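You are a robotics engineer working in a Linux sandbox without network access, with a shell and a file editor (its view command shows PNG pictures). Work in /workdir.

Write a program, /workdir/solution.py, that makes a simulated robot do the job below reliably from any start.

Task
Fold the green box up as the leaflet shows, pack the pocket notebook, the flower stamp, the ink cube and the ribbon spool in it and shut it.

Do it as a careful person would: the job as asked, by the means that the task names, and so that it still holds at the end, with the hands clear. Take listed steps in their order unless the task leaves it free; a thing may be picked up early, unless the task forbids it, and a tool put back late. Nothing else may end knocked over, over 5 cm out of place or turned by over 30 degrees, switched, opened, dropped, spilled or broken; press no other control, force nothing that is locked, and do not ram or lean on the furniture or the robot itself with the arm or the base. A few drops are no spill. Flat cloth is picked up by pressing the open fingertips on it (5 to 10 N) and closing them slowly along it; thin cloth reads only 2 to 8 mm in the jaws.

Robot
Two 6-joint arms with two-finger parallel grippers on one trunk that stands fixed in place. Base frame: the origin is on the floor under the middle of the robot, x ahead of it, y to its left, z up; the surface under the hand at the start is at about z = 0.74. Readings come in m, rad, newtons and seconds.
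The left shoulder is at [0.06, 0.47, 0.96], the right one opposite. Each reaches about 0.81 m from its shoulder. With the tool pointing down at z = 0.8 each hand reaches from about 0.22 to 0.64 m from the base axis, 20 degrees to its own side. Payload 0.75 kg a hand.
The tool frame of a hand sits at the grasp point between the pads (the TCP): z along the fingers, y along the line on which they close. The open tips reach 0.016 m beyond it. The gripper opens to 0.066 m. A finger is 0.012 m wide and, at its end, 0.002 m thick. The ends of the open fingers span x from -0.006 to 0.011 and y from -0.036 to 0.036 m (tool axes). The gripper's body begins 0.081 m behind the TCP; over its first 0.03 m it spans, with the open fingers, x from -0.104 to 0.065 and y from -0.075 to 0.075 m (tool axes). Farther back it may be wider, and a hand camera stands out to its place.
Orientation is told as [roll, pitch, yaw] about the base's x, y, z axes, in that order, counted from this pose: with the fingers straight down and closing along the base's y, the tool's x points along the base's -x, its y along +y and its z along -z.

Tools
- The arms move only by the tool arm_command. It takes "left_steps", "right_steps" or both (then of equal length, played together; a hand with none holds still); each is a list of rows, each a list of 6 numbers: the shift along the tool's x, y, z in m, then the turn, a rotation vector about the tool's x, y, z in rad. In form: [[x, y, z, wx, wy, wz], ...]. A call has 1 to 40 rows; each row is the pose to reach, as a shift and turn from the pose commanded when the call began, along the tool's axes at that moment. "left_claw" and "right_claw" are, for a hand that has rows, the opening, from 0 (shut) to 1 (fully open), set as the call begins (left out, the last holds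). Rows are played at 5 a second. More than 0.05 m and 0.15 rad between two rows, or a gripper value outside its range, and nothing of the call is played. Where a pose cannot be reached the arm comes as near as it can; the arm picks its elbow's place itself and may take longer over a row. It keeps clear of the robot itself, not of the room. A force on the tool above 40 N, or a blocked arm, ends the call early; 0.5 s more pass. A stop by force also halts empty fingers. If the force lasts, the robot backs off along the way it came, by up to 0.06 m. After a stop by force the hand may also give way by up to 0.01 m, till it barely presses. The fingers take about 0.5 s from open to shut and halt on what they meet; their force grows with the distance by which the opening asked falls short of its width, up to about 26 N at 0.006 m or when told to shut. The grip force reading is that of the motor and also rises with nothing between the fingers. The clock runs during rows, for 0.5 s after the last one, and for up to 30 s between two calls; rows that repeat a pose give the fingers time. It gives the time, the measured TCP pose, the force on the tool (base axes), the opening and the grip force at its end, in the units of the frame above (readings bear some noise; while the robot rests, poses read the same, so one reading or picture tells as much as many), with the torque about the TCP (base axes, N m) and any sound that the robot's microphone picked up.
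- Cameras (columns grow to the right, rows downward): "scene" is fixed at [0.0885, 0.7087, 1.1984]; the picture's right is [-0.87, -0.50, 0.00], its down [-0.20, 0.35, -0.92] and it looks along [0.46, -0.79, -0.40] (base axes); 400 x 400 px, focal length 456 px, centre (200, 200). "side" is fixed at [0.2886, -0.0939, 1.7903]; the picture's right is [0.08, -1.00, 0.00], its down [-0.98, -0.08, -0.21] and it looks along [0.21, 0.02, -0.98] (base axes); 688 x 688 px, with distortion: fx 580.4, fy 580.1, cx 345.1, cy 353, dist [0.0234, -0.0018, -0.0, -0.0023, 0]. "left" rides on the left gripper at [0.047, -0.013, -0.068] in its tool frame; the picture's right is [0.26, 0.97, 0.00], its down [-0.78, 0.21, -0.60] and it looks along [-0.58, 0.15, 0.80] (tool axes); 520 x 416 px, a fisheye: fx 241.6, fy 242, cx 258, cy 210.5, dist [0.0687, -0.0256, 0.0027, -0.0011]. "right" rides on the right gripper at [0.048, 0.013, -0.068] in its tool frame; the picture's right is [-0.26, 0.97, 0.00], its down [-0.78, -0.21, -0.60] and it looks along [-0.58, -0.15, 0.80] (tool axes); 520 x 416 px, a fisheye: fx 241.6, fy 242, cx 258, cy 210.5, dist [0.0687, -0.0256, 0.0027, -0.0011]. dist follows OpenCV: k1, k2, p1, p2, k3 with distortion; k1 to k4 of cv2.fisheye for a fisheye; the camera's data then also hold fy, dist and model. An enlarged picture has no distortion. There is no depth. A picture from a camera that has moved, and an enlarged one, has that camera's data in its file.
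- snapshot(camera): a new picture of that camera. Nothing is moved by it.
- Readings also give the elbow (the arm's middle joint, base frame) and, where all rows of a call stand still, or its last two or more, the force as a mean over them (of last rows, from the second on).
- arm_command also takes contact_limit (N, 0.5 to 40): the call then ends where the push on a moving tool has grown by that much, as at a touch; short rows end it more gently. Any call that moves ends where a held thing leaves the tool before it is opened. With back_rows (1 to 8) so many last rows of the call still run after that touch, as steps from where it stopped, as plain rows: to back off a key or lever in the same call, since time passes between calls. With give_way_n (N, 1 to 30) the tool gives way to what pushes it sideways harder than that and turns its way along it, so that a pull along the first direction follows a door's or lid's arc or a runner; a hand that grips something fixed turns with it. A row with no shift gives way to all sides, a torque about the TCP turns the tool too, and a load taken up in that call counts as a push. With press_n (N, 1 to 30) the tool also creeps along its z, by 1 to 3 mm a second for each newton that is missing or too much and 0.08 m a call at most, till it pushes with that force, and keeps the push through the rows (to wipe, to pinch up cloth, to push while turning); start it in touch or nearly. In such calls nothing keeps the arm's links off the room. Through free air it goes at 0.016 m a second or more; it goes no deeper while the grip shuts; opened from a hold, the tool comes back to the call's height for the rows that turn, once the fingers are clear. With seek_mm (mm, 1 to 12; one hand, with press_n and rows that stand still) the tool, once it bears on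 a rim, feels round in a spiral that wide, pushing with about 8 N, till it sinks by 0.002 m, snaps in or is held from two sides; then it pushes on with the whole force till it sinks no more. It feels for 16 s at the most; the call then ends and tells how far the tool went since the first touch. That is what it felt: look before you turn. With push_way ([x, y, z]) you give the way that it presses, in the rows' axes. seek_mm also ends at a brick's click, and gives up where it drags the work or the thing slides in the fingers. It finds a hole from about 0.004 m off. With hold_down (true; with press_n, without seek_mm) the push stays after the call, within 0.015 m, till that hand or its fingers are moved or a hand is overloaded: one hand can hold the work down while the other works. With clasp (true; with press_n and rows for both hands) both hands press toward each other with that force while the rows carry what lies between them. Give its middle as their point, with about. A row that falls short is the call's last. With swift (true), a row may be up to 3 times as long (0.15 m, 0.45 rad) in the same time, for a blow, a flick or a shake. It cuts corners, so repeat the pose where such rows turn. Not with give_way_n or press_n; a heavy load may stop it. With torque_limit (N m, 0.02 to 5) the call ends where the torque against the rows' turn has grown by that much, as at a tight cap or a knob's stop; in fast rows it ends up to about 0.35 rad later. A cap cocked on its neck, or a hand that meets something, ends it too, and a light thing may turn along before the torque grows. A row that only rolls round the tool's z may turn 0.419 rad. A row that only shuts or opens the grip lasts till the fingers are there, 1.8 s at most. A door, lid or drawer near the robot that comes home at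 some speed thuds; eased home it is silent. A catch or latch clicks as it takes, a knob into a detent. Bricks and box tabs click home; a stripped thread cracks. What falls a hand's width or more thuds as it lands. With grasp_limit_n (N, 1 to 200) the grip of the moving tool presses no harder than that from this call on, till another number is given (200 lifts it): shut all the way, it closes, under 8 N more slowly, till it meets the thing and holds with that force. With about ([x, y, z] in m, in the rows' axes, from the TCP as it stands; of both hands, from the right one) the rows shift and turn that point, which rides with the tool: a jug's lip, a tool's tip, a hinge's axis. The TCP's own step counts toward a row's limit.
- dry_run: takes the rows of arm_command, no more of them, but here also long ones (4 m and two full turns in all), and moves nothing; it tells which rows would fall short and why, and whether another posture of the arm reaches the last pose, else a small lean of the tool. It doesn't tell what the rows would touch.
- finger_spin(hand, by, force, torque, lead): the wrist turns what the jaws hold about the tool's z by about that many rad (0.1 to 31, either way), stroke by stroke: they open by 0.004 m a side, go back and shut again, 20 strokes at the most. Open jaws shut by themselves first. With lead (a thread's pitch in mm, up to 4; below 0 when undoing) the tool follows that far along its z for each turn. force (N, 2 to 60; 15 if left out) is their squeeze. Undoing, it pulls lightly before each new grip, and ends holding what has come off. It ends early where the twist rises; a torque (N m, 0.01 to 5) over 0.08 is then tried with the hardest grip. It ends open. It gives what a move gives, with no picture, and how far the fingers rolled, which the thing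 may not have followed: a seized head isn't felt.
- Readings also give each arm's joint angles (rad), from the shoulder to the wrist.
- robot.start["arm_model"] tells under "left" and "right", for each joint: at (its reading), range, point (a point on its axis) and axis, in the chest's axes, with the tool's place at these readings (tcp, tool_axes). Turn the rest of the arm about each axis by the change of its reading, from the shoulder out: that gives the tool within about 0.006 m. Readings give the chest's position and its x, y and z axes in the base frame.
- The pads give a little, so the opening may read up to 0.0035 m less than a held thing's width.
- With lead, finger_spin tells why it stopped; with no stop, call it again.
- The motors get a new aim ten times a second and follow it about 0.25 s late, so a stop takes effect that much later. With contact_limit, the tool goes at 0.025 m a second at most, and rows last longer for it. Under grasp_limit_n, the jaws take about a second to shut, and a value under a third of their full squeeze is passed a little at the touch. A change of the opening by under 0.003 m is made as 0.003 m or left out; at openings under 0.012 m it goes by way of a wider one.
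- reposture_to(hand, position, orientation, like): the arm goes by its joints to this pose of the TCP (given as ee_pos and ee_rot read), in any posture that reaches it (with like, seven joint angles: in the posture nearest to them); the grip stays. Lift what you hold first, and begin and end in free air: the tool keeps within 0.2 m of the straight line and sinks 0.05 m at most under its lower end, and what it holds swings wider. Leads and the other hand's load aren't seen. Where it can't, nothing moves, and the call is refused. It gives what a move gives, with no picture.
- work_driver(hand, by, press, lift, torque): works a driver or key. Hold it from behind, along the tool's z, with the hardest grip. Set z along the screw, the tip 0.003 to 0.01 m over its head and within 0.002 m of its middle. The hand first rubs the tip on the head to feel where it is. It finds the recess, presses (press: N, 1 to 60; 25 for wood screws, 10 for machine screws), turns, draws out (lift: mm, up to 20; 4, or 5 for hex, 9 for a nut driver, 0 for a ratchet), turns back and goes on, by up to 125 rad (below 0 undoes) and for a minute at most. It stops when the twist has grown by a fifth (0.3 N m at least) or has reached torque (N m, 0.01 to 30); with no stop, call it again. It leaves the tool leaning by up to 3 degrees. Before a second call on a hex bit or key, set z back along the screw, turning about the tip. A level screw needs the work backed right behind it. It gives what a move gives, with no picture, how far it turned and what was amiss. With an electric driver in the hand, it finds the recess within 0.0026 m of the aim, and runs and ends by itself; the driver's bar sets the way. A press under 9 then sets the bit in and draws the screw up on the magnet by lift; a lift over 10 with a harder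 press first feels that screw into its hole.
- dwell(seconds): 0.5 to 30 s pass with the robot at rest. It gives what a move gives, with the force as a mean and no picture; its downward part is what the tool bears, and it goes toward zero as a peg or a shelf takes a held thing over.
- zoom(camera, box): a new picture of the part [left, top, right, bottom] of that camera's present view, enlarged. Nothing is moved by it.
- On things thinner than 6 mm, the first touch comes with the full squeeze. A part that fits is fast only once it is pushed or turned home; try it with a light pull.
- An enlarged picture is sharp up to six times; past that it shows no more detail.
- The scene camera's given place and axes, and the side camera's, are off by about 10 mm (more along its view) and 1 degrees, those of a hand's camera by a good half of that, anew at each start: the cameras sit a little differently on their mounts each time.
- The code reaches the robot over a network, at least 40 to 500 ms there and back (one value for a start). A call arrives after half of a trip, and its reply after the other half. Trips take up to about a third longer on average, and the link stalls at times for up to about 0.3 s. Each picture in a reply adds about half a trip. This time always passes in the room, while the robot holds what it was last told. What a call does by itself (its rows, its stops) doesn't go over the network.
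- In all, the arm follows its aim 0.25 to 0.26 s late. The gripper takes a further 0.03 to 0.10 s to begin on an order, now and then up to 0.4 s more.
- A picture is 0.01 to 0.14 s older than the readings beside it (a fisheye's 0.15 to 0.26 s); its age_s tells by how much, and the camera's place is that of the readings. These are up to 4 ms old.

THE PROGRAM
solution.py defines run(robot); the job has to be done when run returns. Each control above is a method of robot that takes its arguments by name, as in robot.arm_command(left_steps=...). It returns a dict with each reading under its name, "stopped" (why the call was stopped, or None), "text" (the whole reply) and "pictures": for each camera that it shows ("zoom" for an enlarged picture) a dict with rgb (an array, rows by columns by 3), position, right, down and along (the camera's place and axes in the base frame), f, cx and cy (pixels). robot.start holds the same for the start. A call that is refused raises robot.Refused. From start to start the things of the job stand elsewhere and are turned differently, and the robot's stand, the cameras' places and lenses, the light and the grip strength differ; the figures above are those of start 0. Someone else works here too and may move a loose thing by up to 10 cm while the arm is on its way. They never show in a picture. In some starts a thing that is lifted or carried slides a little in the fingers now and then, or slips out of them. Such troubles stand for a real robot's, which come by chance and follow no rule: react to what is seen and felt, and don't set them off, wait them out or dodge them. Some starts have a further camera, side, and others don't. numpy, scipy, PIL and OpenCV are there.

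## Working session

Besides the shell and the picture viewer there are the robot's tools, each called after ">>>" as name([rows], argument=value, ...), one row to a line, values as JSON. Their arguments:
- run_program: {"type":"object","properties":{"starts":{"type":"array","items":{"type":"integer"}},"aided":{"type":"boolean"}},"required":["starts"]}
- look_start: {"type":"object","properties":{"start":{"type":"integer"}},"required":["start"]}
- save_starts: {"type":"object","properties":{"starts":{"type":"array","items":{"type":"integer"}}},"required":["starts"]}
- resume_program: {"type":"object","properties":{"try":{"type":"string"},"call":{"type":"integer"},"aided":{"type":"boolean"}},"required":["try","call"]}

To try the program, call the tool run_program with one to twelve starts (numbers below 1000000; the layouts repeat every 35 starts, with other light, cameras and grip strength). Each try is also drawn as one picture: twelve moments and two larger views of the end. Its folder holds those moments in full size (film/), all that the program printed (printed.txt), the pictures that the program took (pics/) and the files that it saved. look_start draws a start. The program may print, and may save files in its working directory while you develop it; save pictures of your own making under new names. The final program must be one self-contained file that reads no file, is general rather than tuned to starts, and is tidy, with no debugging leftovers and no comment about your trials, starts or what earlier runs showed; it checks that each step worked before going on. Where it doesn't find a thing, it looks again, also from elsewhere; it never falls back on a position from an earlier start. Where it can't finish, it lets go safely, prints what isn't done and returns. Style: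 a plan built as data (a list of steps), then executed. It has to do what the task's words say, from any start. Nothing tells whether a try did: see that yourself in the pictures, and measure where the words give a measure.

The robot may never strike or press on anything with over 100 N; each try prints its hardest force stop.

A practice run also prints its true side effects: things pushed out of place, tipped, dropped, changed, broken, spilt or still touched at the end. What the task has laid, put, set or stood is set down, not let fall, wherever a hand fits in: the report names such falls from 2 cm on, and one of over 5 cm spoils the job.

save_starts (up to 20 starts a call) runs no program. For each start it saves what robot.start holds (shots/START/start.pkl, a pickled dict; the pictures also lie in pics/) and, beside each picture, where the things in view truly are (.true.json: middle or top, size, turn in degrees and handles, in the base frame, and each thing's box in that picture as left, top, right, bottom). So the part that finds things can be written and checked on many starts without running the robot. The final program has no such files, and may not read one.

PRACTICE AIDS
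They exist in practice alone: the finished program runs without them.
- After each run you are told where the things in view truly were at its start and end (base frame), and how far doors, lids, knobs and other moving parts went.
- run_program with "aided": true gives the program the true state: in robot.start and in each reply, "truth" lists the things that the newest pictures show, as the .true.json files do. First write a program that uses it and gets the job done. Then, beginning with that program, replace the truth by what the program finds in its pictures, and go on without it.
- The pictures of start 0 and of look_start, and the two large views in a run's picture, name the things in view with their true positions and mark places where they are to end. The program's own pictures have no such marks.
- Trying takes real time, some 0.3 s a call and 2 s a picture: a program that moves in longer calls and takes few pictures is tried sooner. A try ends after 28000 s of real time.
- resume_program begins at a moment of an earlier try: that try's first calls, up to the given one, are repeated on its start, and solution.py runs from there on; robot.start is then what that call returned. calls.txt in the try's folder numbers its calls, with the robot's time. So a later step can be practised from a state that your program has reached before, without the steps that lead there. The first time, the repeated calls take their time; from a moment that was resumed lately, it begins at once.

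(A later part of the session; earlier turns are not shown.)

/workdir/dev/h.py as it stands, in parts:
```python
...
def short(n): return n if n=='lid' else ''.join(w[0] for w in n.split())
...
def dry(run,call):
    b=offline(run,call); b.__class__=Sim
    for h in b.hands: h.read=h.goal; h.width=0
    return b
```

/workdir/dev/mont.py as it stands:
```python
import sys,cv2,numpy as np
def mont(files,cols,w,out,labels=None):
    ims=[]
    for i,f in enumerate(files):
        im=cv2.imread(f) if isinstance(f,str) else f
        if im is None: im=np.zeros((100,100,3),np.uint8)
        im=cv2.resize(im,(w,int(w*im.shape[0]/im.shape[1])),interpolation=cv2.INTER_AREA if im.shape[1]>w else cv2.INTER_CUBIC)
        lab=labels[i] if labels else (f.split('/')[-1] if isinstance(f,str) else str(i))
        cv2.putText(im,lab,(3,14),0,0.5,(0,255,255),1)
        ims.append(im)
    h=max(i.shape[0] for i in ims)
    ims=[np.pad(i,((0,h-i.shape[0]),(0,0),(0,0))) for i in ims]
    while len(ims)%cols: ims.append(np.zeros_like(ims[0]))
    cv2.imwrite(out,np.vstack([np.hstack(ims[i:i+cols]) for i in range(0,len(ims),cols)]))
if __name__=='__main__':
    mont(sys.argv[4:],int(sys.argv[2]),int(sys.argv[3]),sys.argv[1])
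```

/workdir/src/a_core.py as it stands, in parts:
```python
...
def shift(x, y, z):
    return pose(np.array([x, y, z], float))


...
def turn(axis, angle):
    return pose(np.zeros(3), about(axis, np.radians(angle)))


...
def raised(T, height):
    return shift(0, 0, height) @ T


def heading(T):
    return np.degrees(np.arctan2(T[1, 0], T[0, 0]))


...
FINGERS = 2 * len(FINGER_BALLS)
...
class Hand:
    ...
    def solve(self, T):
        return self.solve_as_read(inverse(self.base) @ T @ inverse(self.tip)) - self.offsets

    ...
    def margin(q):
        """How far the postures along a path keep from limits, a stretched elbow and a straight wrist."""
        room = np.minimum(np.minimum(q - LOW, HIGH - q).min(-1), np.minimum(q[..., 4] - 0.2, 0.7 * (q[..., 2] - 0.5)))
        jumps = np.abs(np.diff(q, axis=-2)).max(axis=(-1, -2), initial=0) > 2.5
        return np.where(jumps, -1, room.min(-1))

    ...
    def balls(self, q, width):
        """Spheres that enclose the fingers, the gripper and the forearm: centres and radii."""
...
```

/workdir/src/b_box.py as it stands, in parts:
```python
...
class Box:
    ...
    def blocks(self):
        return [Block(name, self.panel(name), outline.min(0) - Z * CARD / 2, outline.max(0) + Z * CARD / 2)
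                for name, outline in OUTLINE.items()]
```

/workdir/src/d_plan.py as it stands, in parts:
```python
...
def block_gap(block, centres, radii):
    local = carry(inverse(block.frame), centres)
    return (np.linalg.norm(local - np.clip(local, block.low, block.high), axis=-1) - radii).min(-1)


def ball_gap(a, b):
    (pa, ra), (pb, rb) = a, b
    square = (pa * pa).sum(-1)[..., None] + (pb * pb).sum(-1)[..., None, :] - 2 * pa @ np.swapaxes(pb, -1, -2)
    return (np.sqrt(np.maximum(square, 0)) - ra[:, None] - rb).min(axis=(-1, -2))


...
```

```bash
cd /workdir; cat src/e_fold.py; cat dev/h.py; cat /tmp/wings.py; cat solution.py
```

```text
# ---------------------------------------------------------------- folding

CREASE_MOMENT = 1.28  # N mm for each mm of a yielding crease
KEPT = 0.6            # the share of a fold that the card keeps once it has been held there


class Folder(Planner):
    def approach(self, hand, T, width):
        self.travel(hand, T, width)
        self.anchor(hand)

    def with_holder(self, work, panel, spots, boxes):
        """Picks one of the ways to work, and lets the other hand press on a panel clear of it."""
        def path(hand, spot, lean, spin, bearing):
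            T = leaning(hand, carry(self.box.panel(panel), [*spot, CARD / 2]), lean, spin, bearing)
            T = raised(T, T[2, 3] - carry(T, SHUT_FINGERS)[:, 2].min())
            return [raised(T, 75), T]

        best = None
        for hand in self.hands:
            ways = [way for way in work if way.hand is not hand][:40]
            try:
                holds = self.choices([hand], path, 0, [panel], lambda spot, lean, spin, bearing: 0.004 * lean, boxes,
                                     False, spot=spots, lean=(10, 20, 30, 40), spin=range(0, 360, 45),
                                     bearing=(-30, 0, 30))[:400] if ways else []
            except Trouble:
                continue
            for way in ways:
                holder = hand.balls(np.array([hold.postures[1] for hold in holds])[:, None], 0)
                gaps = ball_gap(holder, way.hand.balls(way.postures, 14)).min(-1)
                scores = way.score + np.array([hold.score for hold in holds]) + 2 * np.minimum(gaps / 25 - 1, 0)
                i = np.argmax(np.where(gaps > 0, scores, -99))
                if gaps[i] > 0 and (best is None or scores[i] > best[0]):
                    best = scores[i], way, holds[i], gaps[i]
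        if best is None:
            raise Trouble("the two hands do not fit together at the box")
        _, way, hold, gap = best
        self.note("pair", way, hold, gap)
        self.park(way.hand)
        above, down = path(hold.hand, **hold.options)
        self.approach(hold.hand, above, 0)
        self.move(hold.hand, raised(down, 5), step=20)
        self.settle(hold.hand, 2, 2)
        self.press(hold.hand, down, 16)
        return way

    def press(self, hand, T, force):
        self.move(hand, T, step=2, push=-3 * Z)
        self.stay(hand, 3, push=-0.6 * force * Z)
        self.stay(hand, 3, push=-force * Z)

    def let_up(self, hand, height=75):
        self.ease(hand, hand.at(hand.goal), hold=2)
        self.move(hand, raised(hand.at(hand.goal), height), step=20)

    def pinch(self, hand, grip, length, angle, dip):
        """Presses one fingertip down behind a crease, closes the other on the panel's edge and rolls it up."""
        def at(roll, width, up=CARD / 2):
            return grip(-7, up + 0.02 * max(roll, 0), roll, width)

        span = length * cos(angle)
        dip = -1 if angle > 4 else dip
        self.move(hand, at(dip, span + 12, 7), width=span + 12)
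        self.settle(hand)
        self.press(hand, at(dip, span + 12), 21)
        inward = unit(grip(-1, 0)[:3, 3] - grip(0, 0)[:3, 3])
        self.stay(hand, 4, width=span - 10, grasp_limit_n=10, push=4 * inward - 21 * Z)
        held = min(hand.width, span + 7)
        self.note("squeeze", hand.width - length, hand.squeeze, hand.force[2])
        for rolls in ([*np.linspace(dip, 1, 7)[1:], 2, 3.5, 5, 6.5, 8, 10], np.arange(12, 23, 2), np.arange(24, 35, 2)):
            self.move(hand, *[at(roll, held - 0.05 * roll) for roll in rolls])
            self.note(int(rolls[-1]), hand.width - length, hand.squeeze, hand.force[2])
        self.move(hand, at(46, held - 2.3), swing=2, push=2 * inward - 17 * Z, hold=10)
        self.note("top", hand.width - length, hand.squeeze, hand.force[2])
        self.ease(hand, at(46, span + 15, 5), width=span + 15, hold=1)

    def start_fold(self, name, along):
        """Brings a flat panel off the table; returns the hand and its way of gripping."""
        def path(hand, along, lean, flip):
            grip = jaws(self.box.crease(name), along, lean, flip)
            return [grip(-9, 80, 0, 58), *[grip(-9, 1.5, roll, 58) for roll in (-3, 20, 46)], grip(0, 32), grip(-14, 29, 26)]

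        children = [n for n, p in PANELS.items() if p.parent == name and n == "inner wall"]
        length = LENGTH[name] + sum(LENGTH[n] - 2.8 for n in children)
        way = self.choices(self.hands, path, 50, [name, PANELS[name].parent, *children, "base"],
                           lambda along, lean, flip: 0.012 * abs(lean) + 0.001 * abs(along), other=False,
                           along=along, lean=LEANS, flip=(0, 1))[0]
        self.note("start", way)
        hand = way.hand
        self.park(self.other(hand))
        self.approach(hand, way.postures[0], OPEN)
        for dip in (-2.4, -3, -1.6, -2.4, -3, None):
            angle = sum(self.box.angle[n] for n in [name, *children])
            if angle > 15:
                return hand, way.options
            if dip is None:
                raise Trouble(f"the {name} does not come off the table")
            try:
                self.pinch(hand, jaws(self.box.crease(name), **way.options), length, angle, dip)
            except Trouble:
                self.stay(hand, 3, width=OPEN)
                self.move(hand, raised(hand.at(), 40))
                self.anchor(hand)
            self.look(name)

    def clamp(self, hand, name, options):
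        """Closes the jaws on a panel whose edge is off the table, which stands it up; returns the grip's height."""
        grip, length, angle = jaws(self.box.crease(name), **options), LENGTH[name], self.box.angle[name]
        span, rise = length * cos(angle), length * sin(angle)
        self.move(hand, grip(-9, 6, 20, span + 18), grip(-2, 2.5, -2, span + 10), width=span + 10)
        self.move(hand, *[grip(length * cos(t) - rise * cos(t) / sin(t) / 2, length * sin(t) - rise + 2)
                          for t in np.linspace(angle, 90, 7)], width=0, grasp_limit_n=200, hold=2)
        self.note("clamp", hand.width)
        self.box.angle[name] = 90
        return length - rise + 2

    def bend(self, hand, name, options, height):
        """Leans a clamped panel inward for a while and lets it go where it will stay."""
        grip = jaws(self.box.crease(name), **options)

        def at(angle):
            return grip(height * cos(angle), height * sin(angle), angle - 90)

        self.move(hand, *map(at, np.linspace(90, 114, 4)), push=-3 * Z, hold=25)
        self.ease(hand, *map(at, np.linspace(114, 88, 4)))
        self.move(hand, grip(-3, height, 0, 30), width=30, hold=2)
        self.box.angle[name] = 65
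        self.move(hand, grip(-3, 85, 0, 30), step=20)

    def sweep(self, name, goal, at, out, back, width, holder, spots, cost, **options):
        """Pushes a panel over along at(hand, angle), far enough past goal that it comes to rest there."""
        crease, start = self.box.crease(name), self.box.angle[name]
        over = min(goal / KEPT + 1, 168)

        def path(hand, **mix):
            first = at(hand, start - 16, **mix)
            return [raised(first, 60), first, *[at(hand, angle, **mix) for angle in np.linspace(start, over, 4)[1:]]]

        touch = [name, PANELS[name].parent]
        way = self.with_holder(self.choices(self.hands, path, width(over), touch, cost, other=False, **options),
                               holder, spots, [self.box, self.box.folded({name: over})])
        hand = way.hand
        self.approach(hand, way.postures[0], width(start - 16))
        self.move(hand, at(hand, start - 16, **way.options), step=15)
        self.settle(hand, 2, 2)
        load = CREASE_MOMENT * BREADTH[name] / out
        angles = np.linspace(start, over, int((over - start) / 6) + 2)
        for stretch in filter(len, [angles[angles < 0], *np.array_split(angles[angles >= 0], 4)]):
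            self.move(hand, *[at(hand, angle, **way.options) for angle in stretch], width=width(stretch[0]), swing=7,
                      push=load * (crease @ turn(0, stretch[-1]))[:3, 2])
            self.note("lag", self.correct(hand, 0.5))
            if self.miss(hand) > 14:
                raise Trouble(f"the {name} is stuck")
        self.settle(hand, 4, 1)
        self.look(f"held, miss {self.miss(hand):.1f}")
        self.wait(10)
        self.ease(hand, *[at(hand, angle, **way.options) for angle in np.linspace(over, goal - back, 10)],
                  swing=7)
        self.box.angle[name] = goal
        self.let_up(hand, 60)
        self.let_up(self.other(hand))
        self.look(name)

    def lay_over(self, name, goal, holder, spots):
        """Over-folds a standing panel with the shut fingertips."""
        crease, out = self.box.crease(name), LENGTH[name] - 10

        def at(hand, angle, along, lean, spin):
            return touching(crease @ turn(0, angle), name, along, out, leaning(hand, crease[:3, 3], lean, spin))

        self.sweep(name, goal, at, out, 12, lambda angle: 0, holder, spots, lambda along, lean, spin: 0.006 * lean + 0.002 * abs(along),
                   along=(-40, -20, 0, 20, 40), lean=(0, 10, 20, 30), spin=range(0, 360, 45))

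    def turn_ear(self, name, goal, holder, spots):
        """Turns an ear in between the jaws, pushing low on it and down so that its side keeps its angle."""
        crease, out = self.box.crease(name), LENGTH[name] - 8

        def width(angle):
            return 36 if angle < 0 else 10

        def at(hand, angle, lean, flip):
            push = (crease @ turn(0, np.clip(angle, 0, 135)))[:3, 2]
            late = np.clip((angle - 70) / 70, 0, 1)
            down = unit(leaning(hand, crease[:3, 3], lean, 0)[:3, 2] + 0.2 * late * push)
            x = unit(np.cross(push, down))
            axes = np.stack([x, np.cross(down, x), down], 1)
            place = carry(crease @ turn(0, angle), [-(3 + 4 * late) * np.sign(crease[2, 0]), out, -CARD / 2])
            return pose(place + axes[:, 1] * width(angle) / 2, axes) @ turn(2, 180 * flip)

        self.sweep(name, goal, at, out, 4, width, holder, spots, lambda lean, flip: 0.02 * lean,
                   lean=(0, 5, 10, 15, 20), flip=(0, 1))

    def front_point(self, name, out, wall, top=0, inner=0):
        """A point on the outer face of a front panel, out from and above the front crease."""
        box = self.box.folded({"front wall": wall, "wall top": top, "inner wall": inner})
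        return carry(inverse(box.crease("front wall")) @ box.panel(name), [0, out, -CARD / 2])[1:]

    def front_way(self, keys, spots, lean=LEANS, flip=(0, 1)):
        def path(hand, **mix):
            return [T for stretch in keys(**mix) for T, _ in (stretch[0], stretch[-1])]

        way = self.with_holder(self.choices(self.hands, path, 40, FRONT, lambda lean, flip: 0.012 * abs(lean),
                                            other=False, lean=lean, flip=flip), "base", spots, [self.box])
        return way.hand, keys(**way.options)

    def outer_finger(self, lean, flip, along=0):
        grip = jaws(self.box.crease("front wall"), along, lean, flip)
        return lambda point, roll, width: (grip(*(point - width * np.array([cos(roll), sin(roll)])), roll, width), width)

    def raise_front(self, spots):
        """Lifts the front wall with the outer finger and bends its upper part in over the ears."""
        top, inner = self.box.angle["wall top"] + 9, self.box.angle["inner wall"] + 18

        def keys(lean, flip):
            at = self.outer_finger(lean, flip)
            under = [at(np.array(point), -45, 50) for point in ((112, 70), (112, 6), (112, 3), (92, 3))]
            rise = [at(self.front_point("inner wall", 36, wall, top, inner), -45, 50) for wall in np.linspace(0, 90, 12)]
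            over = [at(self.front_point("inner wall", 34, 91, 18, bend), -45 + 0.3 * (bend - inner), 50)
                    for bend in np.linspace(inner, 96, 8)]
            return under, rise[:4], rise[4:8], rise[8:], over[:4], over[4:]

        hand, (under, *stretches) = self.front_way(keys, spots)
        under = [T for T, _ in under]
        self.approach(hand, under[0], 50)
        self.move(hand, under[1], step=15)
        self.settle(hand)
        self.move(hand, *under[2:], step=5)
        for stretch in stretches:
            self.move(hand, *[T for T, _ in stretch])
            self.note("lag", self.correct(hand, 0.7))
        self.settle(hand)
        self.look("held", CAMS)
        self.wait(10)
        self.ease(hand, *[T for T, _ in stretches[-1][::-1]], raised(stretches[-2][0][0], 15))
        self.move(hand, hand.at(hand.goal) @ shift(0, 0, -45), step=15)
        self.look("raised", CAMS)

    def roll_front(self, along, lean, flip, spots):
        """Backs the front wall with one finger, rolls the inner wall down with the other and clamps the two."""
        wall = self.box.angle["front wall"]

        def keys(lean, flip):
            at = self.outer_finger(lean, flip, along)
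            first = self.front_point("front wall", 38, wall - 10)
            come = [at(first + back, -45, OPEN) for back in (45, 0)]
            rise = [at(self.front_point("front wall", 38 - 4 * share, wall + share * (90 - wall)), -45 - 17 * share, OPEN)
                    for share in np.linspace(0, 1, 6)]
            down = [at(self.front_point("front wall", 30, 90), -56, width) for width in (66, 60, 54)]
            for way, top, height in ((160, 8, 30), (180, 12, 30), (200, 16, 29), (215, 18, 27), (230, 18, 24),
                                     (245, 25, 21), (255, 50, 19)):
                back = self.front_point("front wall", height, 90)
                span = back - self.front_point("inner wall", 33, 90, top, way - 90 - top)
                down.append(at(back, np.degrees(np.arctan2(span[1], span[0])), np.hypot(*span)))
            return come, rise, down + [at(self.front_point("front wall", 19, 90), 0, 9)]

        hand, (come, rise, down) = self.front_way(keys, spots, lean=[lean], flip=[flip])
        inward = -self.box.crease("front wall")[:3, 1]
        self.approach(hand, come[0][0], OPEN)
        self.move(hand, come[1][0])
        self.settle(hand)
        self.move(hand, *[T for T, _ in rise], push=7 * inward, hold=2)
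        self.box.angle["front wall"] = 90
        self.rep(hand, "up")
        for (T, _), (_, width) in zip(down[1:], down):
            self.move(hand, T, width=width, step=4, swing=3, hold=1, grasp_limit_n=200,
                      push=(2 + 5 * np.clip(width / 20 - 1, 0, 1)) * inward - 8 * (width < 46) * Z)
        self.rep(hand, "down")
        self.stay(hand, 5, width=0, push=-12 * Z)
        self.wait(4)
        self.rep(hand, "shut")
        self.let_up(self.other(hand))
        self.look("clamped")
        return hand

    def lock_front(self, clamp):
        """Presses on the clamped wall's top with the flank of the other hand's finger till the tabs click home."""
        hand, crease = self.other(clamp), self.box.crease("front wall")

        def path(hand, along, lean, swing, flip):
            T = crease @ shift(along, 3, 49.5) @ turn(2, swing) @ turn(0, lean) @ turn(0, 180) @ turn(2, 180 * flip)
            return [raised(T, 40), T]

        way = self.choices([hand], path, 0, FRONT, lambda along, lean, swing, flip: 0.02 * (68 - lean),
                           along=(-60, -45, -30, 30, 45, 60), lean=(55, 60, 65), swing=(-20, -10, 0, 10, 20), flip=(0, 1))[0]
        self.note(way)
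        above, down = path(hand, **way.options)
        back = pose(-70 * crease[:3, 1]) @ above
        self.approach(hand, raised(back, 30), 0)
        self.move(hand, back, pose(-20 * crease[:3, 1]) @ raised(down, 22), raised(down, 12))
        self.settle(hand)
        self.look("above", CAMS)
        self.move(hand, down, step=2, push=-3 * Z)
        for force in (10, 18, 26, 32, 37):
            self.stay(hand, 4, push=-force * Z)
            self.rep(hand, force)
        self.look("pressed", CAMS)
        self.wait(3)
        self.ease(hand, down, hold=2)
        self.move(hand, raised(down, 15), back, raised(back, 30))
        self.ease(clamp, clamp.at(clamp.goal), width=OPEN, hold=3)
        self.look("free", CAMS)


FRONT = ["front wall", "wall top", "inner wall", "left front ear", "right front ear", "base"]
CAMS = ("side", "scene", "left", "right")
import pickle,sys,os,traceback,time
for _f in ('a_core.py','b_box.py','d_plan.py','e_fold.py'): exec(compile(open('/workdir/src/'+_f).read(),_f,'exec'))
np.set_printoptions(precision=1,suppress=True,linewidth=200)
def short(n): return n if n=='lid' else ''.join(w[0] for w in n.split())
def fmt(x):
    if isinstance(x,Choice): return f'{x.hand.name[0]} {x.score:.2f} {x.options}'
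    if isinstance(x,float): return f'{x:.1f}'
    return str(x)
class Dev(Folder):
    def __init__(s,robot,resume=None):
        super().__init__(robot); s.n=0; s.states={}; s.truth={}
        cal=pickle.load(open('/workdir/dev/cal0.pkl','rb'))
        def mm(T): T=T.copy(); T[:3,3]*=1000; return T
        for h in s.hands: c=cal[h.name]; h.offsets=c['dq']; h.base=mm(c['base']); h.tip=mm(c['tool'])@pose(TIP)
        s.box=Box(raised(mm(cal['B']),-1.5)); s.cams=pickle.load(open('/workdir/shots/0/start.pkl','rb'))['pictures']
        if resume:
            S=pickle.load(open(f'/workdir/runs/{resume[0]:03d}_start0/states.pkl','rb')); k=max(n for n in S if n<=resume[1]); s.n=resume[1]; s.states={n:v for n,v in S.items() if n<=k}
            hs,s.box.place,s.box.angle=copy.deepcopy(S[k])
            for h,v in zip(s.hands,hs): h.goal,h.sent,h.way,h.trim,h.push=v
        else:
            for h in s.hands: s.anchor(h)
    def keep(s):
        s.states[s.n]=copy.deepcopy(([(h.goal,h.sent,h.way,h.trim,h.push) for h in s.hands],s.box.place,s.box.angle))
    def dump(s): s.keep(); pickle.dump(s.states,open('states.pkl','wb'))
    def call(s,control,**k):
        s.n+=1; r=super().call(control,**k)
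        for t in (r.get('truth') or []): s.truth[t['name']]=t
        STD=('clock','chest','stops so far')+tuple(h+k for h in ('left','right') for k in ('_ee_','_force','_wrist','_width','_gripper','_joint','_elbow',' joints allow'))
        ex=[l for l in r['text'].split('\n') if not l.startswith(STD) and 'mean force' not in l]
        if ex and control not in('zoom','snapshot'): print('\n  TEXT',s.n,ex)
        return r
    def play(s,*a,**k): super().play(*a,**k); s.keep()
    def anchor(s,*a): super().anchor(*a); s.keep()
    def note(s,*a): print(*map(fmt,a),end=' | ')
    def zoom_at(s,name,P,size):
        cam=s.cams[name]; d=np.array(P)/1e3-cam['position']; z=d@cam['along']; u=cam['cx']+cam['f']*(d@cam['right'])/z; v=cam['cy']+cam['f']*(d@cam['down'])/z
        w=cam['f']*size/1e3/z/2; H,W=cam['rgb'].shape[:2]; w=min(w,W/2,H/2); u=np.clip(u,w,W-w); v=np.clip(v,w,H-w)
        return s.call('zoom',camera=name,box=[int(u-w),int(v-w),int(u+w),int(v+w)])
    def look(s,tag='',cams=('side','scene'),size=520,at=(0,50,30),brief=False):
        s.truth={}
        for c in cams:
            if c in('left','right'): s.call('snapshot',camera=c)
            else: s.zoom_at(c,carry(s.box.place,at),size)
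        ang={k.replace('green box ',''):t['now'] for k,t in s.truth.items() if 'now' in t}; old=dict(s.box.angle); s.box.angle.update(ang); b=s.truth.get('green box',{}); A=[];W=[]
        if b: A.append([0,0,0.]); W.append(b['centre'])
        for n in ang:
            p=PANELS[n].parent
            while p in ang: p=PANELS[p].parent
            if p=='base' and 'ear' not in n and 'wing' not in n: A.append((inverse(s.box.place)@s.box.crease(n))[:3,3]); W.append(s.truth['green box '+n]['pivot'])
        if len(A)>2:
            A=np.array(A)[:,:2]; W=np.array(W)[:,:2]*1e3; a=A-A.mean(0); w=W-W.mean(0); yaw=np.arctan2((a[:,0]*w[:,1]-a[:,1]*w[:,0]).sum(),(a*w).sum())
            s.box.place=pose(np.r_[W.mean(0)-about(2,yaw)[:2,:2]@A.mean(0),741.4],about(2,yaw))
        if brief: print(f' [{s.n}]',s.box.place[:2,3],' '.join(f'{short(k)}={v:.0f}' for k,v in sorted(ang.items()) if abs(v-old[k])>0.6)); s.keep(); return
        print(f'\n [{s.n}] {tag}',s.box.place[:2,3],f'{heading(s.box.place):.1f}','tilt',b.get('tilt'),' '.join(f'{short(k)}={v:.0f}' for k,v in ang.items() if abs(v)>1.4)); s.keep()
    def where(s,hand,T=None,tag=''):
        T=s.box.place if T is None else T; print(f'{tag} {hand.name[0]} tip',(inverse(T)@hand.at())[:3,3],'miss',f'{s.miss(hand):.1f}','F',hand.force,f'w {hand.width:.1f} g {hand.squeeze}',end=' | ')
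    def rep(s,hand,tag,name="front wall"):
        C=s.box.crease(name); T=inverse(C)@hand.at(); G=inverse(C)@hand.at(hand.goal); w=hand.width
        print(tag,hand.name[0],carry(T,[0,-w/2,0])[1:],carry(T,[0,w/2,0])[1:] if w>2 else '','miss',T[:3,3]-G[:3,3],'F',np.round(C[:3,:3].T@hand.force),f'w{w:.1f} g{hand.squeeze:.0f}',end='')
        s.look('',('side',),brief=True)
def trial(fn,resume=None):
    def run(robot):
        b=Dev(robot,resume)
        try: fn(b)
        except Exception: traceback.print_exc(limit=-3,file=sys.stdout); b.look('failed')
        b.dump()
    return run
class Fake:
    class Refused(Exception): pass
    def __init__(s,n=0): s.start=pickle.load(open(f'/workdir/shots/{n}/start.pkl','rb'))
def offline(run,call): return Dev(Fake(),(run,call))
def why(b,path,width,touch,hands=None,**options):
    for hand in hands or b.hands:
        for v in itertools.product(*options.values()):
            k=dict(zip(options,v)); q=hand.solve(np.array(path(hand,**k))); print(hand.name,k,'margin %.2f'%hand.margin(q),'room',b.clearance(hand,q,width,touch,None,False),'q5',q[:,5],'q2 %.2f q4 %.2f'%(q[:,2].min(),q[:,4].min()))
class Sim(Dev):
    def call(s,control,**k):
        s.n+=1; return {'stopped':None}
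    def play(s,postures,pushes=None,widths=None,**k):
        for h in postures: h.goal=h.read=postures[h][-1]
        for h,w in (widths or {}).items(): h.width=w
    def anchor(s,h,q=None): pass
    def look(s,*a,**k): pass
    def rep(s,*a,**k): pass
def dry(run,call):
    b=offline(run,call); b.__class__=Sim
    for h in b.hands: h.read=h.goal; h.width=0
    return b
import sys
sys.path.insert(0,'/workdir/dev')
from h import *
def go(b):
    L,R=b.hands; C=b.box.crease("front wall")
    b.ease(L,L.at(L.goal),hold=2); T=raised(L.at(L.goal),30); b.move(L,T); b.park(L)
    b.ease(R,R.at(R.goal),width=30,hold=2); b.let_up(R); b.look('free'); b.park()
    for name,along,goal,spots in (("lid flap",(-30,0,30),100,[(x,y) for x in (-30,0,30) for y in (15,40,65)]),
        ("right lid wing",(0,15,30),95,[(x,y) for x in (-50,-25,0) for y in (15,45,75)]),
        ("left lid wing",(0,-15,-30),95,[(x,y) for x in (50,25,0) for y in (15,45,75)])):
        if name!="lid flap": along=[-a for a in along]
        hand,opt=b.start_fold(name,along); h=b.clamp(hand,name,opt); b.bend(hand,name,opt,h); b.look(name)
        b.lay_over(name,goal,"lid",spots)
    b.park(); b.look('done')
run=trial(go,(61,366))
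if __name__=='__main__':
    b=dry(61,366)
    def look(name='',*a,**k):
        if name in PANELS and b.box.angle[name]<20: b.box.angle[name]=25
    b.look=look; b.pinch=lambda *a:None; go(b)
import sys
sys.path.insert(0,'/workdir/dev')
from h import *
def go(b):
    b.park()
    for L in b.hands:
      for q in ([-0.2,0.6,1.2,0,0.5,0],[-0.2,0.8,1.1,0,0.5,0],[-0.2,0.9,1.0,0,0.4,0],[-0.2,1.0,0.7,0,0.4,0],[-0.2,1.1,0.55,0,0.3,0]):
        q=np.array(q)
        try:
            b.play({L:list(np.linspace(L.goal,q,20)[1:])}); a=L.read[1]-L.goal[1]
            b.play({L:list(np.linspace(q,q-[0,0.05,0,0,0,0],6)[1:])})
            print(L.name,'wt %.1f'%L.mechanics(q)[0][1],'lag down %.3f up %.3f'%(a,L.read[1]-L.goal[1]),L.force)
        except Trouble as e: print(e); break
run=trial(go)
```

View /workdir/start0/pics/000_side.png

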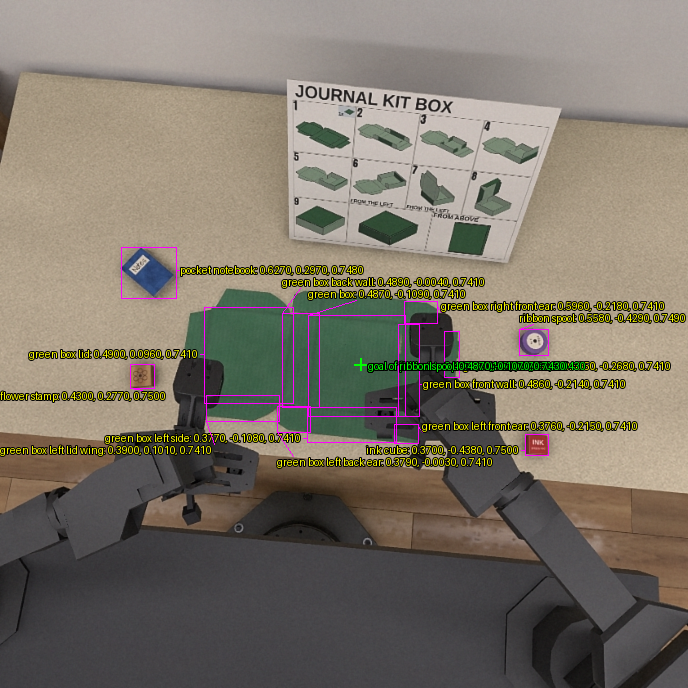

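```bash
cd /workdir; ls runs | tail -12; ls runs/061_start0 runs/061_start0/pics | head -60; cat runs/061_start0/printed.txt | tail -40; ls pics | head; ls start0 start0/pics; ls shots/0 shots/0/pics
```

```text
056_start0
057_start0
058_start0
059_start0
060_start0
061_start0
062_start0
063_start0
064_start0
065_start0
066_start0
067_start0
runs/061_start0:
calls.txt
film
film.png
pics
printed.txt
solution.py
states.pkl

runs/061_start0/pics:
398_right.json
398_right.png
400_zoom.json
400_zoom.png
402_zoom.json
402_zoom.png
405_zoom.json
405_zoom.png
407_zoom.json
407_zoom.png
409_zoom.json
409_zoom.png
411_zoom.json
411_zoom.png
413_zoom.json
413_zoom.png
415_zoom.json
415_zoom.png
416_left.json
416_left.png
417_right.json
417_right.png
420_zoom.json
420_zoom.png
421_left.json
421_left.png
422_right.json
422_right.png
low r [-1.  22.3] [-12.6  22.3] miss [-0.4 -2.8  9. ] F [11.  6.  7.] w11.6 g4 [345] [384.5 -95.6] iw=121 wt=52
7N r [ 0.  21.8] [-9.6 21.8] miss [-1.2 -2.9  8.5] F [12.  7.  6.] w9.6 g7 [347] [384.6 -94.8] wt=56
10 l [ 2.1 52.7]  miss [-3.3  0.6  3.2] F [ 1. -5. 12.] w0.0 g20 [350] [384.2 -95.9] bw=-1 iw=120 wt=59
18 l [-0.5 51.8]  miss [-3.2  0.4  2.3] F [ 0. -2. 20.] w0.0 g20 [352] [384.2 -95.7] iw=117 wt=63
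25 l [-0.4 50.2]  miss [-3.3  0.2  0.7] F [ 0. -0. 29.] w0.0 g21 [354] [384.2 -95.8] iw=104 wt=76

  TEXT 355 ['heard: click, click']
29 l [-1.1 48.7]  miss [-3.4 -0.4 -0.8] F [ 2. -4. 34.] w0.0 g21 [356] [384.2 -95.6] bw=-0 iw=92 wt=89
 r [ 1.2 19. ] [-8.4 19. ] miss [-2.5 -2.3  5.8] F [5. 4. 3.] w9.6 g7 [358] [384.  -95.5] iw=91
open r [ 4.9 19. ] [-9.5 19. ] miss [-3.2 -1.2  5.8] F [9. 5. 2.] w14.4 g0 [360] [384.  -95.5] 

 [362]  [384.  -95.5] 3.6 tilt 0 rfe=90 lfe=90 fw=90 iw=91 wt=89 ls=89 rs=89 lbe=84 rbe=85
shut r [ 1.4 19.1] [-7.4 19.1] miss [-3.4 -1.9  5.8] F [3. 3. 3.] w8.8 g26 [364] [384.  -95.6] 

 [366]  [384.  -95.6] 3.6 tilt 0 rfe=90 lfe=90 fw=90 iw=91 wt=90 ls=89 rs=89 lbe=84 rbe=85
start0:
pics

start0/pics:
000_left.json
000_left.png
000_right.json
000_right.png
000_scene.json
000_scene.png
000_side.json
000_side.png
shots/0:
pics
start.pkl

shots/0/pics:
000_left.json
000_left.png
000_left.true.json
000_right.json
000_right.png
000_right.true.json
000_scene.json
000_scene.png
000_scene.true.json
000_side.json
000_side.png
000_side.true.json
```

```bash
cd /workdir; python3 dev/mont.py /tmp/m.png 2 520 runs/061_start0/pics/420_zoom.png runs/061_start0/pics/421_left.png runs/061_start0/pics/422_right.png runs/061_start0/film/$(ls runs/061_start0/film | tail -1); ls runs/061_start0/film; for r in 062 063 064 065 066; do echo == $r; sed -n '/def go/,$p' runs/${r}_start0/solution.py; tail -12 runs/${r}_start0/printed.txt; done
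```

```text
00_530s.png
01_530s.png
02_558s.png
03_558s.png
04_558s.png
05_592s.png
06_592s.png
07_625s.png
08_625s.png
09_625s.png
10_625s.png
11_625s.png
== 062
def go(b):
    L,R=b.hands; C=b.box.crease("front wall")
    b.ease(L,L.at(L.goal),hold=2); T=raised(L.at(L.goal),18); b.move(L,T,pose(-70*C[:3,1]+25*Z)@T,pose(-70*C[:3,1]+60*Z)@T)
    b.ease(R,R.at(R.goal),width=30,hold=2); b.let_up(R); b.look('free'); b.park()
    for name,along,goal,spots in (("lid flap",(-30,0,30),100,[(x,y) for x in (-30,0,30) for y in (15,40,65)]),
        ("right lid wing",(0,15,30),95,[(x,y) for x in (-50,-25,0) for y in (15,45,75)]),
        ("left lid wing",(0,-15,-30),95,[(x,y) for x in (50,25,0) for y in (15,45,75)])):
        if name!="lid flap": along=[-a for a in along]
        hand,opt=b.start_fold(name,along); h=b.clamp(hand,name,opt); b.bend(hand,name,opt,h); b.look(name)
        b.lay_over(name,goal,"lid",spots)
    b.park(); b.look('done')
run=trial(go,(61,366))
if __name__=='__main__':
    b=dry(61,366)
    def look(name='',*a,**k):
        if name in PANELS and b.box.angle[name]<20: b.box.angle[name]=25
    b.look=look; b.pinch=lambda *a:None; go(b)

  TEXT 368 ['stopped in row 7 (left hand): the force on the tool passed its limit at 40 N (the readings are from after the stop); the commanded pose is now the measured one']
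Traceback (most recent call last):
  File "/workdir/dev/h.py", line 32, in play
    def play(s,*a,**k): super().play(*a,**k); s.keep()
                        ~~~~~~~~~~~~^^^^^^^^
  File "a_core.py", line 262, in play
  File "a_core.py", line 289, in send
h.Trouble: the arm stopped in row 7 (left hand): the force on the tool passed its limit at 40 N (the readings are from after the stop); the commanded pose is now the measured one

 [370] failed [362.6 -64.6] 1.8 tilt 2 lfe=90 iw=91 fw=90 wt=90 ls=89 rs=89 lbe=84 rbe=85
== 063
def go(b):
    L,R=b.hands; C=b.box.crease("front wall")
    b.ease(L,L.at(L.goal),hold=2); T=raised(L.at(L.goal),30); b.move(L,T); b.park(L)
    b.ease(R,R.at(R.goal),width=30,hold=2); b.let_up(R); b.look('free'); b.park()
    for name,along,goal,spots in (("lid flap",(-30,0,30),100,[(x,y) for x in (-30,0,30) for y in (15,40,65)]),
        ("right lid wing",(0,15,30),95,[(x,y) for x in (-50,-25,0) for y in (15,45,75)]),
        ("left lid wing",(0,-15,-30),95,[(x,y) for x in (50,25,0) for y in (15,45,75)])):
        if name!="lid flap": along=[-a for a in along]
        hand,opt=b.start_fold(name,along); h=b.clamp(hand,name,opt); b.bend(hand,name,opt,h); b.look(name)
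        b.lay_over(name,goal,"lid",spots)
    b.park(); b.look('done')
run=trial(go,(61,366))
if __name__=='__main__':
    b=dry(61,366)
    def look(name='',*a,**k):
        if name in PANELS and b.box.angle[name]<20: b.box.angle[name]=25
    b.look=look; b.pinch=lambda *a:None; go(b)

  TEXT 369 ['stopped in row 3 (left hand): the force on the tool passed its limit at 40 N (the readings are from after the stop); the commanded pose is now the measured one']
Traceback (most recent call last):
  File "/workdir/dev/h.py", line 32, in play
    def play(s,*a,**k): super().play(*a,**k); s.keep()
                        ~~~~~~~~~~~~^^^^^^^^
  File "a_core.py", line 262, in play
  File "a_core.py", line 289, in send
h.Trouble: the arm stopped in row 3 (left hand): the force on the tool passed its limit at 40 N (the readings are from after the stop); the commanded pose is now the measured one

 [371] failed [381.3 -88.8] 2.8 tilt 0 lfe=90 iw=91 fw=90 wt=90 ls=89 rs=89 lbe=84 rbe=85 rfe=90
== 064
def go(b):
    L,R=b.hands; C=b.box.crease("front wall")
    b.where(L); b.ease(L,L.at(L.goal),hold=2); b.where(L); print()
    for i in range(5): b.move(L,raised(L.at(L.goal),12)); b.where(L); print(np.round(L.read-L.goal,2).tolist())
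    b.park(L)
    b.ease(R,R.at(R.goal),width=30,hold=2); b.let_up(R); b.look('free'); b.park()
    for name,along,goal,spots in (("lid flap",(-30,0,30),100,[(x,y) for x in (-30,0,30) for y in (15,40,65)]),
        ("right lid wing",(0,15,30),95,[(x,y) for x in (-50,-25,0) for y in (15,45,75)]),
        ("left lid wing",(0,-15,-30),95,[(x,y) for x in (50,25,0) for y in (15,45,75)])):
        if name!="lid flap": along=[-a for a in along]
        hand,opt=b.start_fold(name,along); h=b.clamp(hand,name,opt); b.bend(hand,name,opt,h); b.look(name)
        b.lay_over(name,goal,"lid",spots)
    b.park(); b.look('done')
run=trial(go,(61,366))
if __name__=='__main__':
    b=dry(61,366)
    def look(name='',*a,**k):
        if name in PANELS and b.box.angle[name]<20: b.box.angle[name]=25
    b.look=look; b.pinch=lambda *a:None; go(b)
 l tip [-65.7 -73.6  51. ] miss 35.3 F [ 15.1 -25.3 -26.1] w 0.0 g 22.0 | [-0.0, 0.05, -0.0, 0.0, -0.0, -0.02]

  TEXT 371 ['stopped in row 1 (left hand): the force on the tool passed its limit at 40 N (the readings are from after the stop); the commanded pose is now the measured one']
Traceback (most recent call last):
  File "/workdir/dev/h.py", line 32, in play
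    def play(s,*a,**k): super().play(*a,**k); s.keep()
                        ~~~~~~~~~~~~^^^^^^^^
  File "a_core.py", line 262, in play
  File "a_core.py", line 289, in send
h.Trouble: the arm stopped in row 1 (left hand): the force on the tool passed its limit at 40 N (the readings are from after the stop); the commanded pose is now the measured one

 [373] failed [380.4 -89.5] 3.0 tilt 1 lfe=90 iw=91 fw=90 wt=90 ls=89 rs=89 lbe=84 rbe=85
== 065
def go(b):
    L,R=b.hands
    r=b.call('dwell',seconds=0.5); print(r['text']); b.call('snapshot',camera='side'); b.call('snapshot',camera='scene'); b.call('snapshot',camera='right');b.call('snapshot',camera='left')
    print(np.round(L.goal,3).tolist(),np.round(L.read,3).tolist())
run=trial(go,(64,370))
right_ee_pos: [0.4315, -0.1672, 0.7787]
right_ee_rot: [0.012, 0.284, -0.054]
right_force: [-1.7, 1.2, 4.6]
right_mean force: [-3.42, 0.41, 4.17]
right_wrist_torque: [-0.09, 0.09, 0.16]
right_width: 0.0086
right_gripper_force: 26.3
right_joint angles: [0.607, 0.826, 0.0, 1.267, 0.192, 1.276, 0.585]
right_elbow: [0.274, -0.321, 1.12]
chest position: [0.0001, -0.0001, 0.9599]
chest axes: [[1.0, 0.0, 0.0], [0.0, 1.0, 0.0], [0.0, 0.0, 1.0]]
[1.042, 0.912, 1.288, 1.92, 0.419, 2.636] [1.038, 0.96, 1.289, 1.913, 0.417, 2.624]
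== 066
def go(b):
    L,R=b.hands
    def mv(dq,n=5):
        b.play({L:list(np.linspace(L.goal,L.goal+np.array(dq),n+1)[1:])}); print(dq,np.round(L.read-L.goal,3).tolist(),L.force,L.at()[:3,3],'wt %.1f'%L.mechanics(L.read)[0][1])
    mv([0,0.035,0,0,0,0]); mv([0,0,-0.07,0,0,0]); mv([0,0,-0.1,0,0,0]); b.look()
    mv([0,-0.02,0,0,0,0]); mv([0,-0.02,0,0,0,0]);mv([0,-0.02,0,0,0,0]); mv([0,-0.02,0,0,0,0])
run=trial(go,(64,370))
[0, -0.02, 0, 0, 0, 0] [-0.03, 0.078, 0.014, -0.021, -0.012, 0.009] [ 12.7 -14.7 -29.8] [ 361.4 -198.8  852.8] wt 9.0

  TEXT 379 ['stopped in row 5 (left hand): the force on the tool passed its limit at 40 N (the readings are from after the stop); the commanded pose is now the measured one']
Traceback (most recent call last):
  File "/workdir/dev/h.py", line 32, in play
    def play(s,*a,**k): super().play(*a,**k); s.keep()
                        ~~~~~~~~~~~~^^^^^^^^
  File "a_core.py", line 262, in play
  File "a_core.py", line 289, in send
h.Trouble: the arm stopped in row 5 (left hand): the force on the tool passed its limit at 40 N (the readings are from after the stop); the commanded pose is now the measured one

 [381] failed [ 386.6 -107.8] 14.3 tilt 25 fw=90 iw=91 wt=89 ls=89 rs=89 lbe=84 rbe=85 rfe=90
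```

View /tmp/m.png

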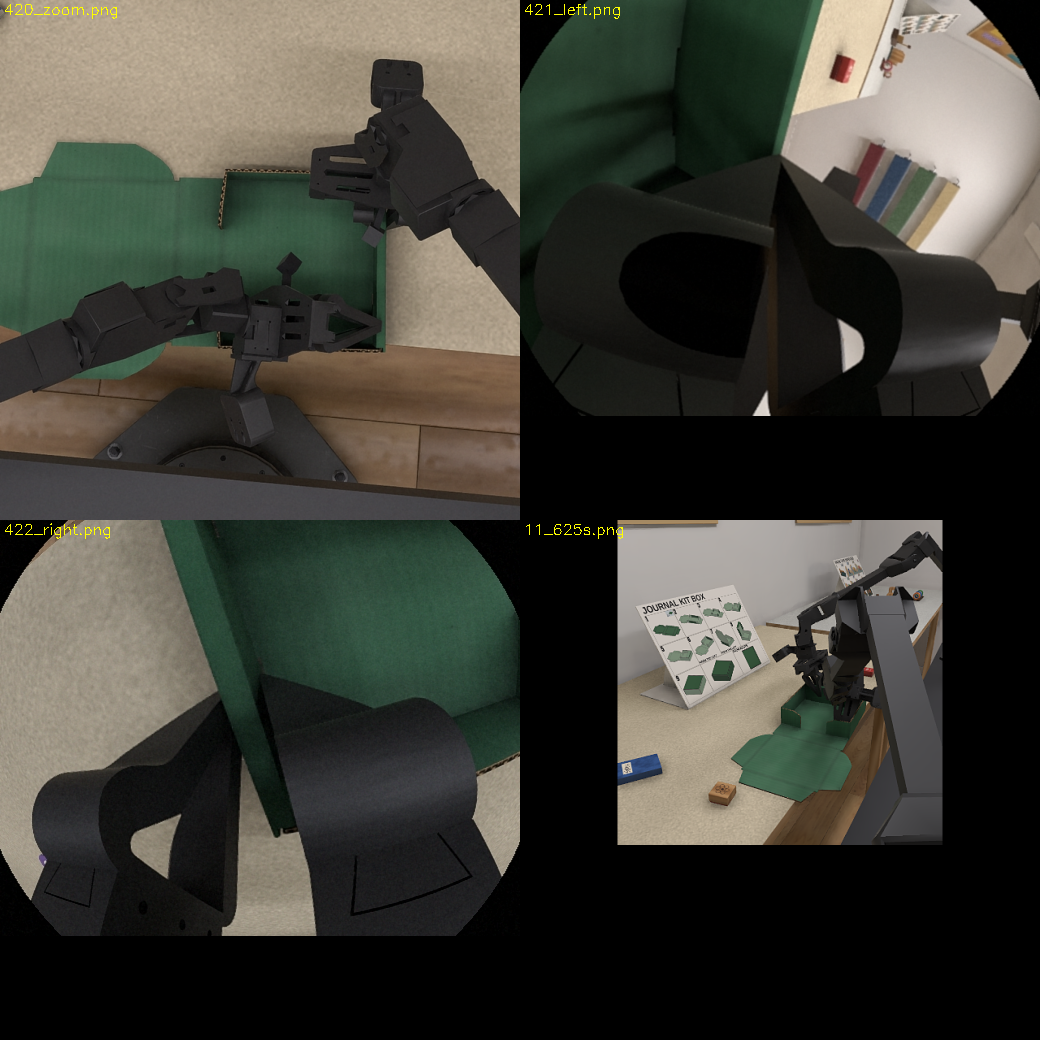

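```bash
cd /workdir; cat > /tmp/t.py <<'E'
import sys
sys.path.insert(0,'/workdir/dev')
from h import *
b=dry(60,332); L,R=b.hands; R.width=9
print(b.box.place[:3,3],heading(b.box.place),{short(k):round(v) for k,v in b.box.angle.items()})
crease=b.box.crease("front wall"); hand=L
def path(hand, along, lean, swing, flip):
    T = crease @ shift(along, 3, 49.5) @ turn(2, swing) @ turn(0, lean) @ turn(0, 180) @ turn(2, 180 * flip)
    return [raised(T, 40), T]
for along in (20,30,45,60):
  for lean in (60,65):
    for swing in (-20,-10,0,10,20):
      for flip in (0,1):
        q=hand.solve(np.array(path(hand,along,lean,swing,flip))); m=hand.margin(q)
        if m<0: continue
        c=hand.balls(q[1],0); g=ball_gap(c,R.balls(R.goal,9))
        body=(c[0][FINGERS:],c[1][FINGERS:]); gs={short(k.name):block_gap(k,*body) for k in b.box.blocks()}; k=min(gs,key=gs.get)
        if g>-3 and gs[k]>-3: print(along,lean,swing,flip,'m%.2f hands %.0f'%(m,g),k,'%.0f'%gs[k],np.round(q[1],2).tolist())
E
python3 /tmp/t.py
```

```text
[383.8 -95.9 741.4] 0.03454997772551953 {'b': 0, 'rs': 88, 'ls': 88, 'rfe': 90, 'lfe': 90, 'rbe': 85, 'lbe': 84, 'fw': 91, 'wt': 59, 'iw': 121, 'bw': 0, 'lid': 0, 'rlw': 0, 'llw': 0, 'lf': 0}
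20 60 10 1 m0.03 hands 12 lbe 16 [1.04, 1.0, 1.18, 1.85, 0.24, 2.79]
20 65 -10 1 m0.09 hands 1 b 15 [0.93, 1.14, 0.95, 1.56, 0.65, 2.88]
20 65 0 1 m0.16 hands 13 b 15 [0.98, 1.06, 1.12, 1.82, 0.47, 2.71]
20 65 10 0 m0.09 hands 0 ls 9 [1.02, 1.02, 1.21, 2.18, 0.32, -0.68]
20 65 10 1 m0.08 hands 17 b 15 [1.04, 1.01, 1.22, 2.22, 0.31, 2.42]
30 60 10 1 m0.02 hands 19 lbe 15 [1.06, 0.98, 1.21, 1.93, 0.23, 2.72]
30 65 -10 1 m0.11 hands 10 b 15 [0.94, 1.11, 1.0, 1.6, 0.64, 2.84]
30 65 0 1 m0.18 hands 19 b 15 [0.99, 1.04, 1.16, 1.87, 0.46, 2.66]
30 65 10 0 m0.08 hands 2 ls -1 [1.04, 1.01, 1.24, 2.24, 0.32, -0.75]
30 65 10 1 m0.08 hands 23 lbe 15 [1.05, 1.0, 1.25, 2.28, 0.31, 2.36]
45 60 0 1 m0.05 hands 21 lbe 16 [1.03, 1.0, 1.18, 1.68, 0.39, 2.85]
45 65 -20 1 m0.04 hands 4 b 15 [0.93, 1.19, 0.85, 1.44, 0.81, 2.93]
45 65 -10 1 m0.14 hands 16 b 15 [0.97, 1.08, 1.07, 1.65, 0.62, 2.78]
45 65 0 1 m0.21 hands 27 b 15 [1.02, 1.02, 1.21, 1.95, 0.45, 2.59]
45 65 10 1 m0.07 hands 34 ls 2 [1.08, 0.98, 1.3, 2.38, 0.31, 2.27]
60 60 -10 1 m0.03 hands 18 lbe 20 [1.0, 1.04, 1.1, 1.51, 0.56, 2.92]
60 60 0 1 m0.11 hands 31 ls 9 [1.05, 0.98, 1.23, 1.76, 0.37, 2.79]
60 65 -20 1 m0.08 hands 10 b 15 [0.95, 1.15, 0.93, 1.49, 0.79, 2.87]
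60 65 -10 1 m0.17 hands 24 b 15 [0.99, 1.05, 1.13, 1.71, 0.6, 2.73]
60 65 0 1 m0.22 hands 37 ls 8 [1.04, 0.99, 1.26, 2.02, 0.44, 2.52]
```

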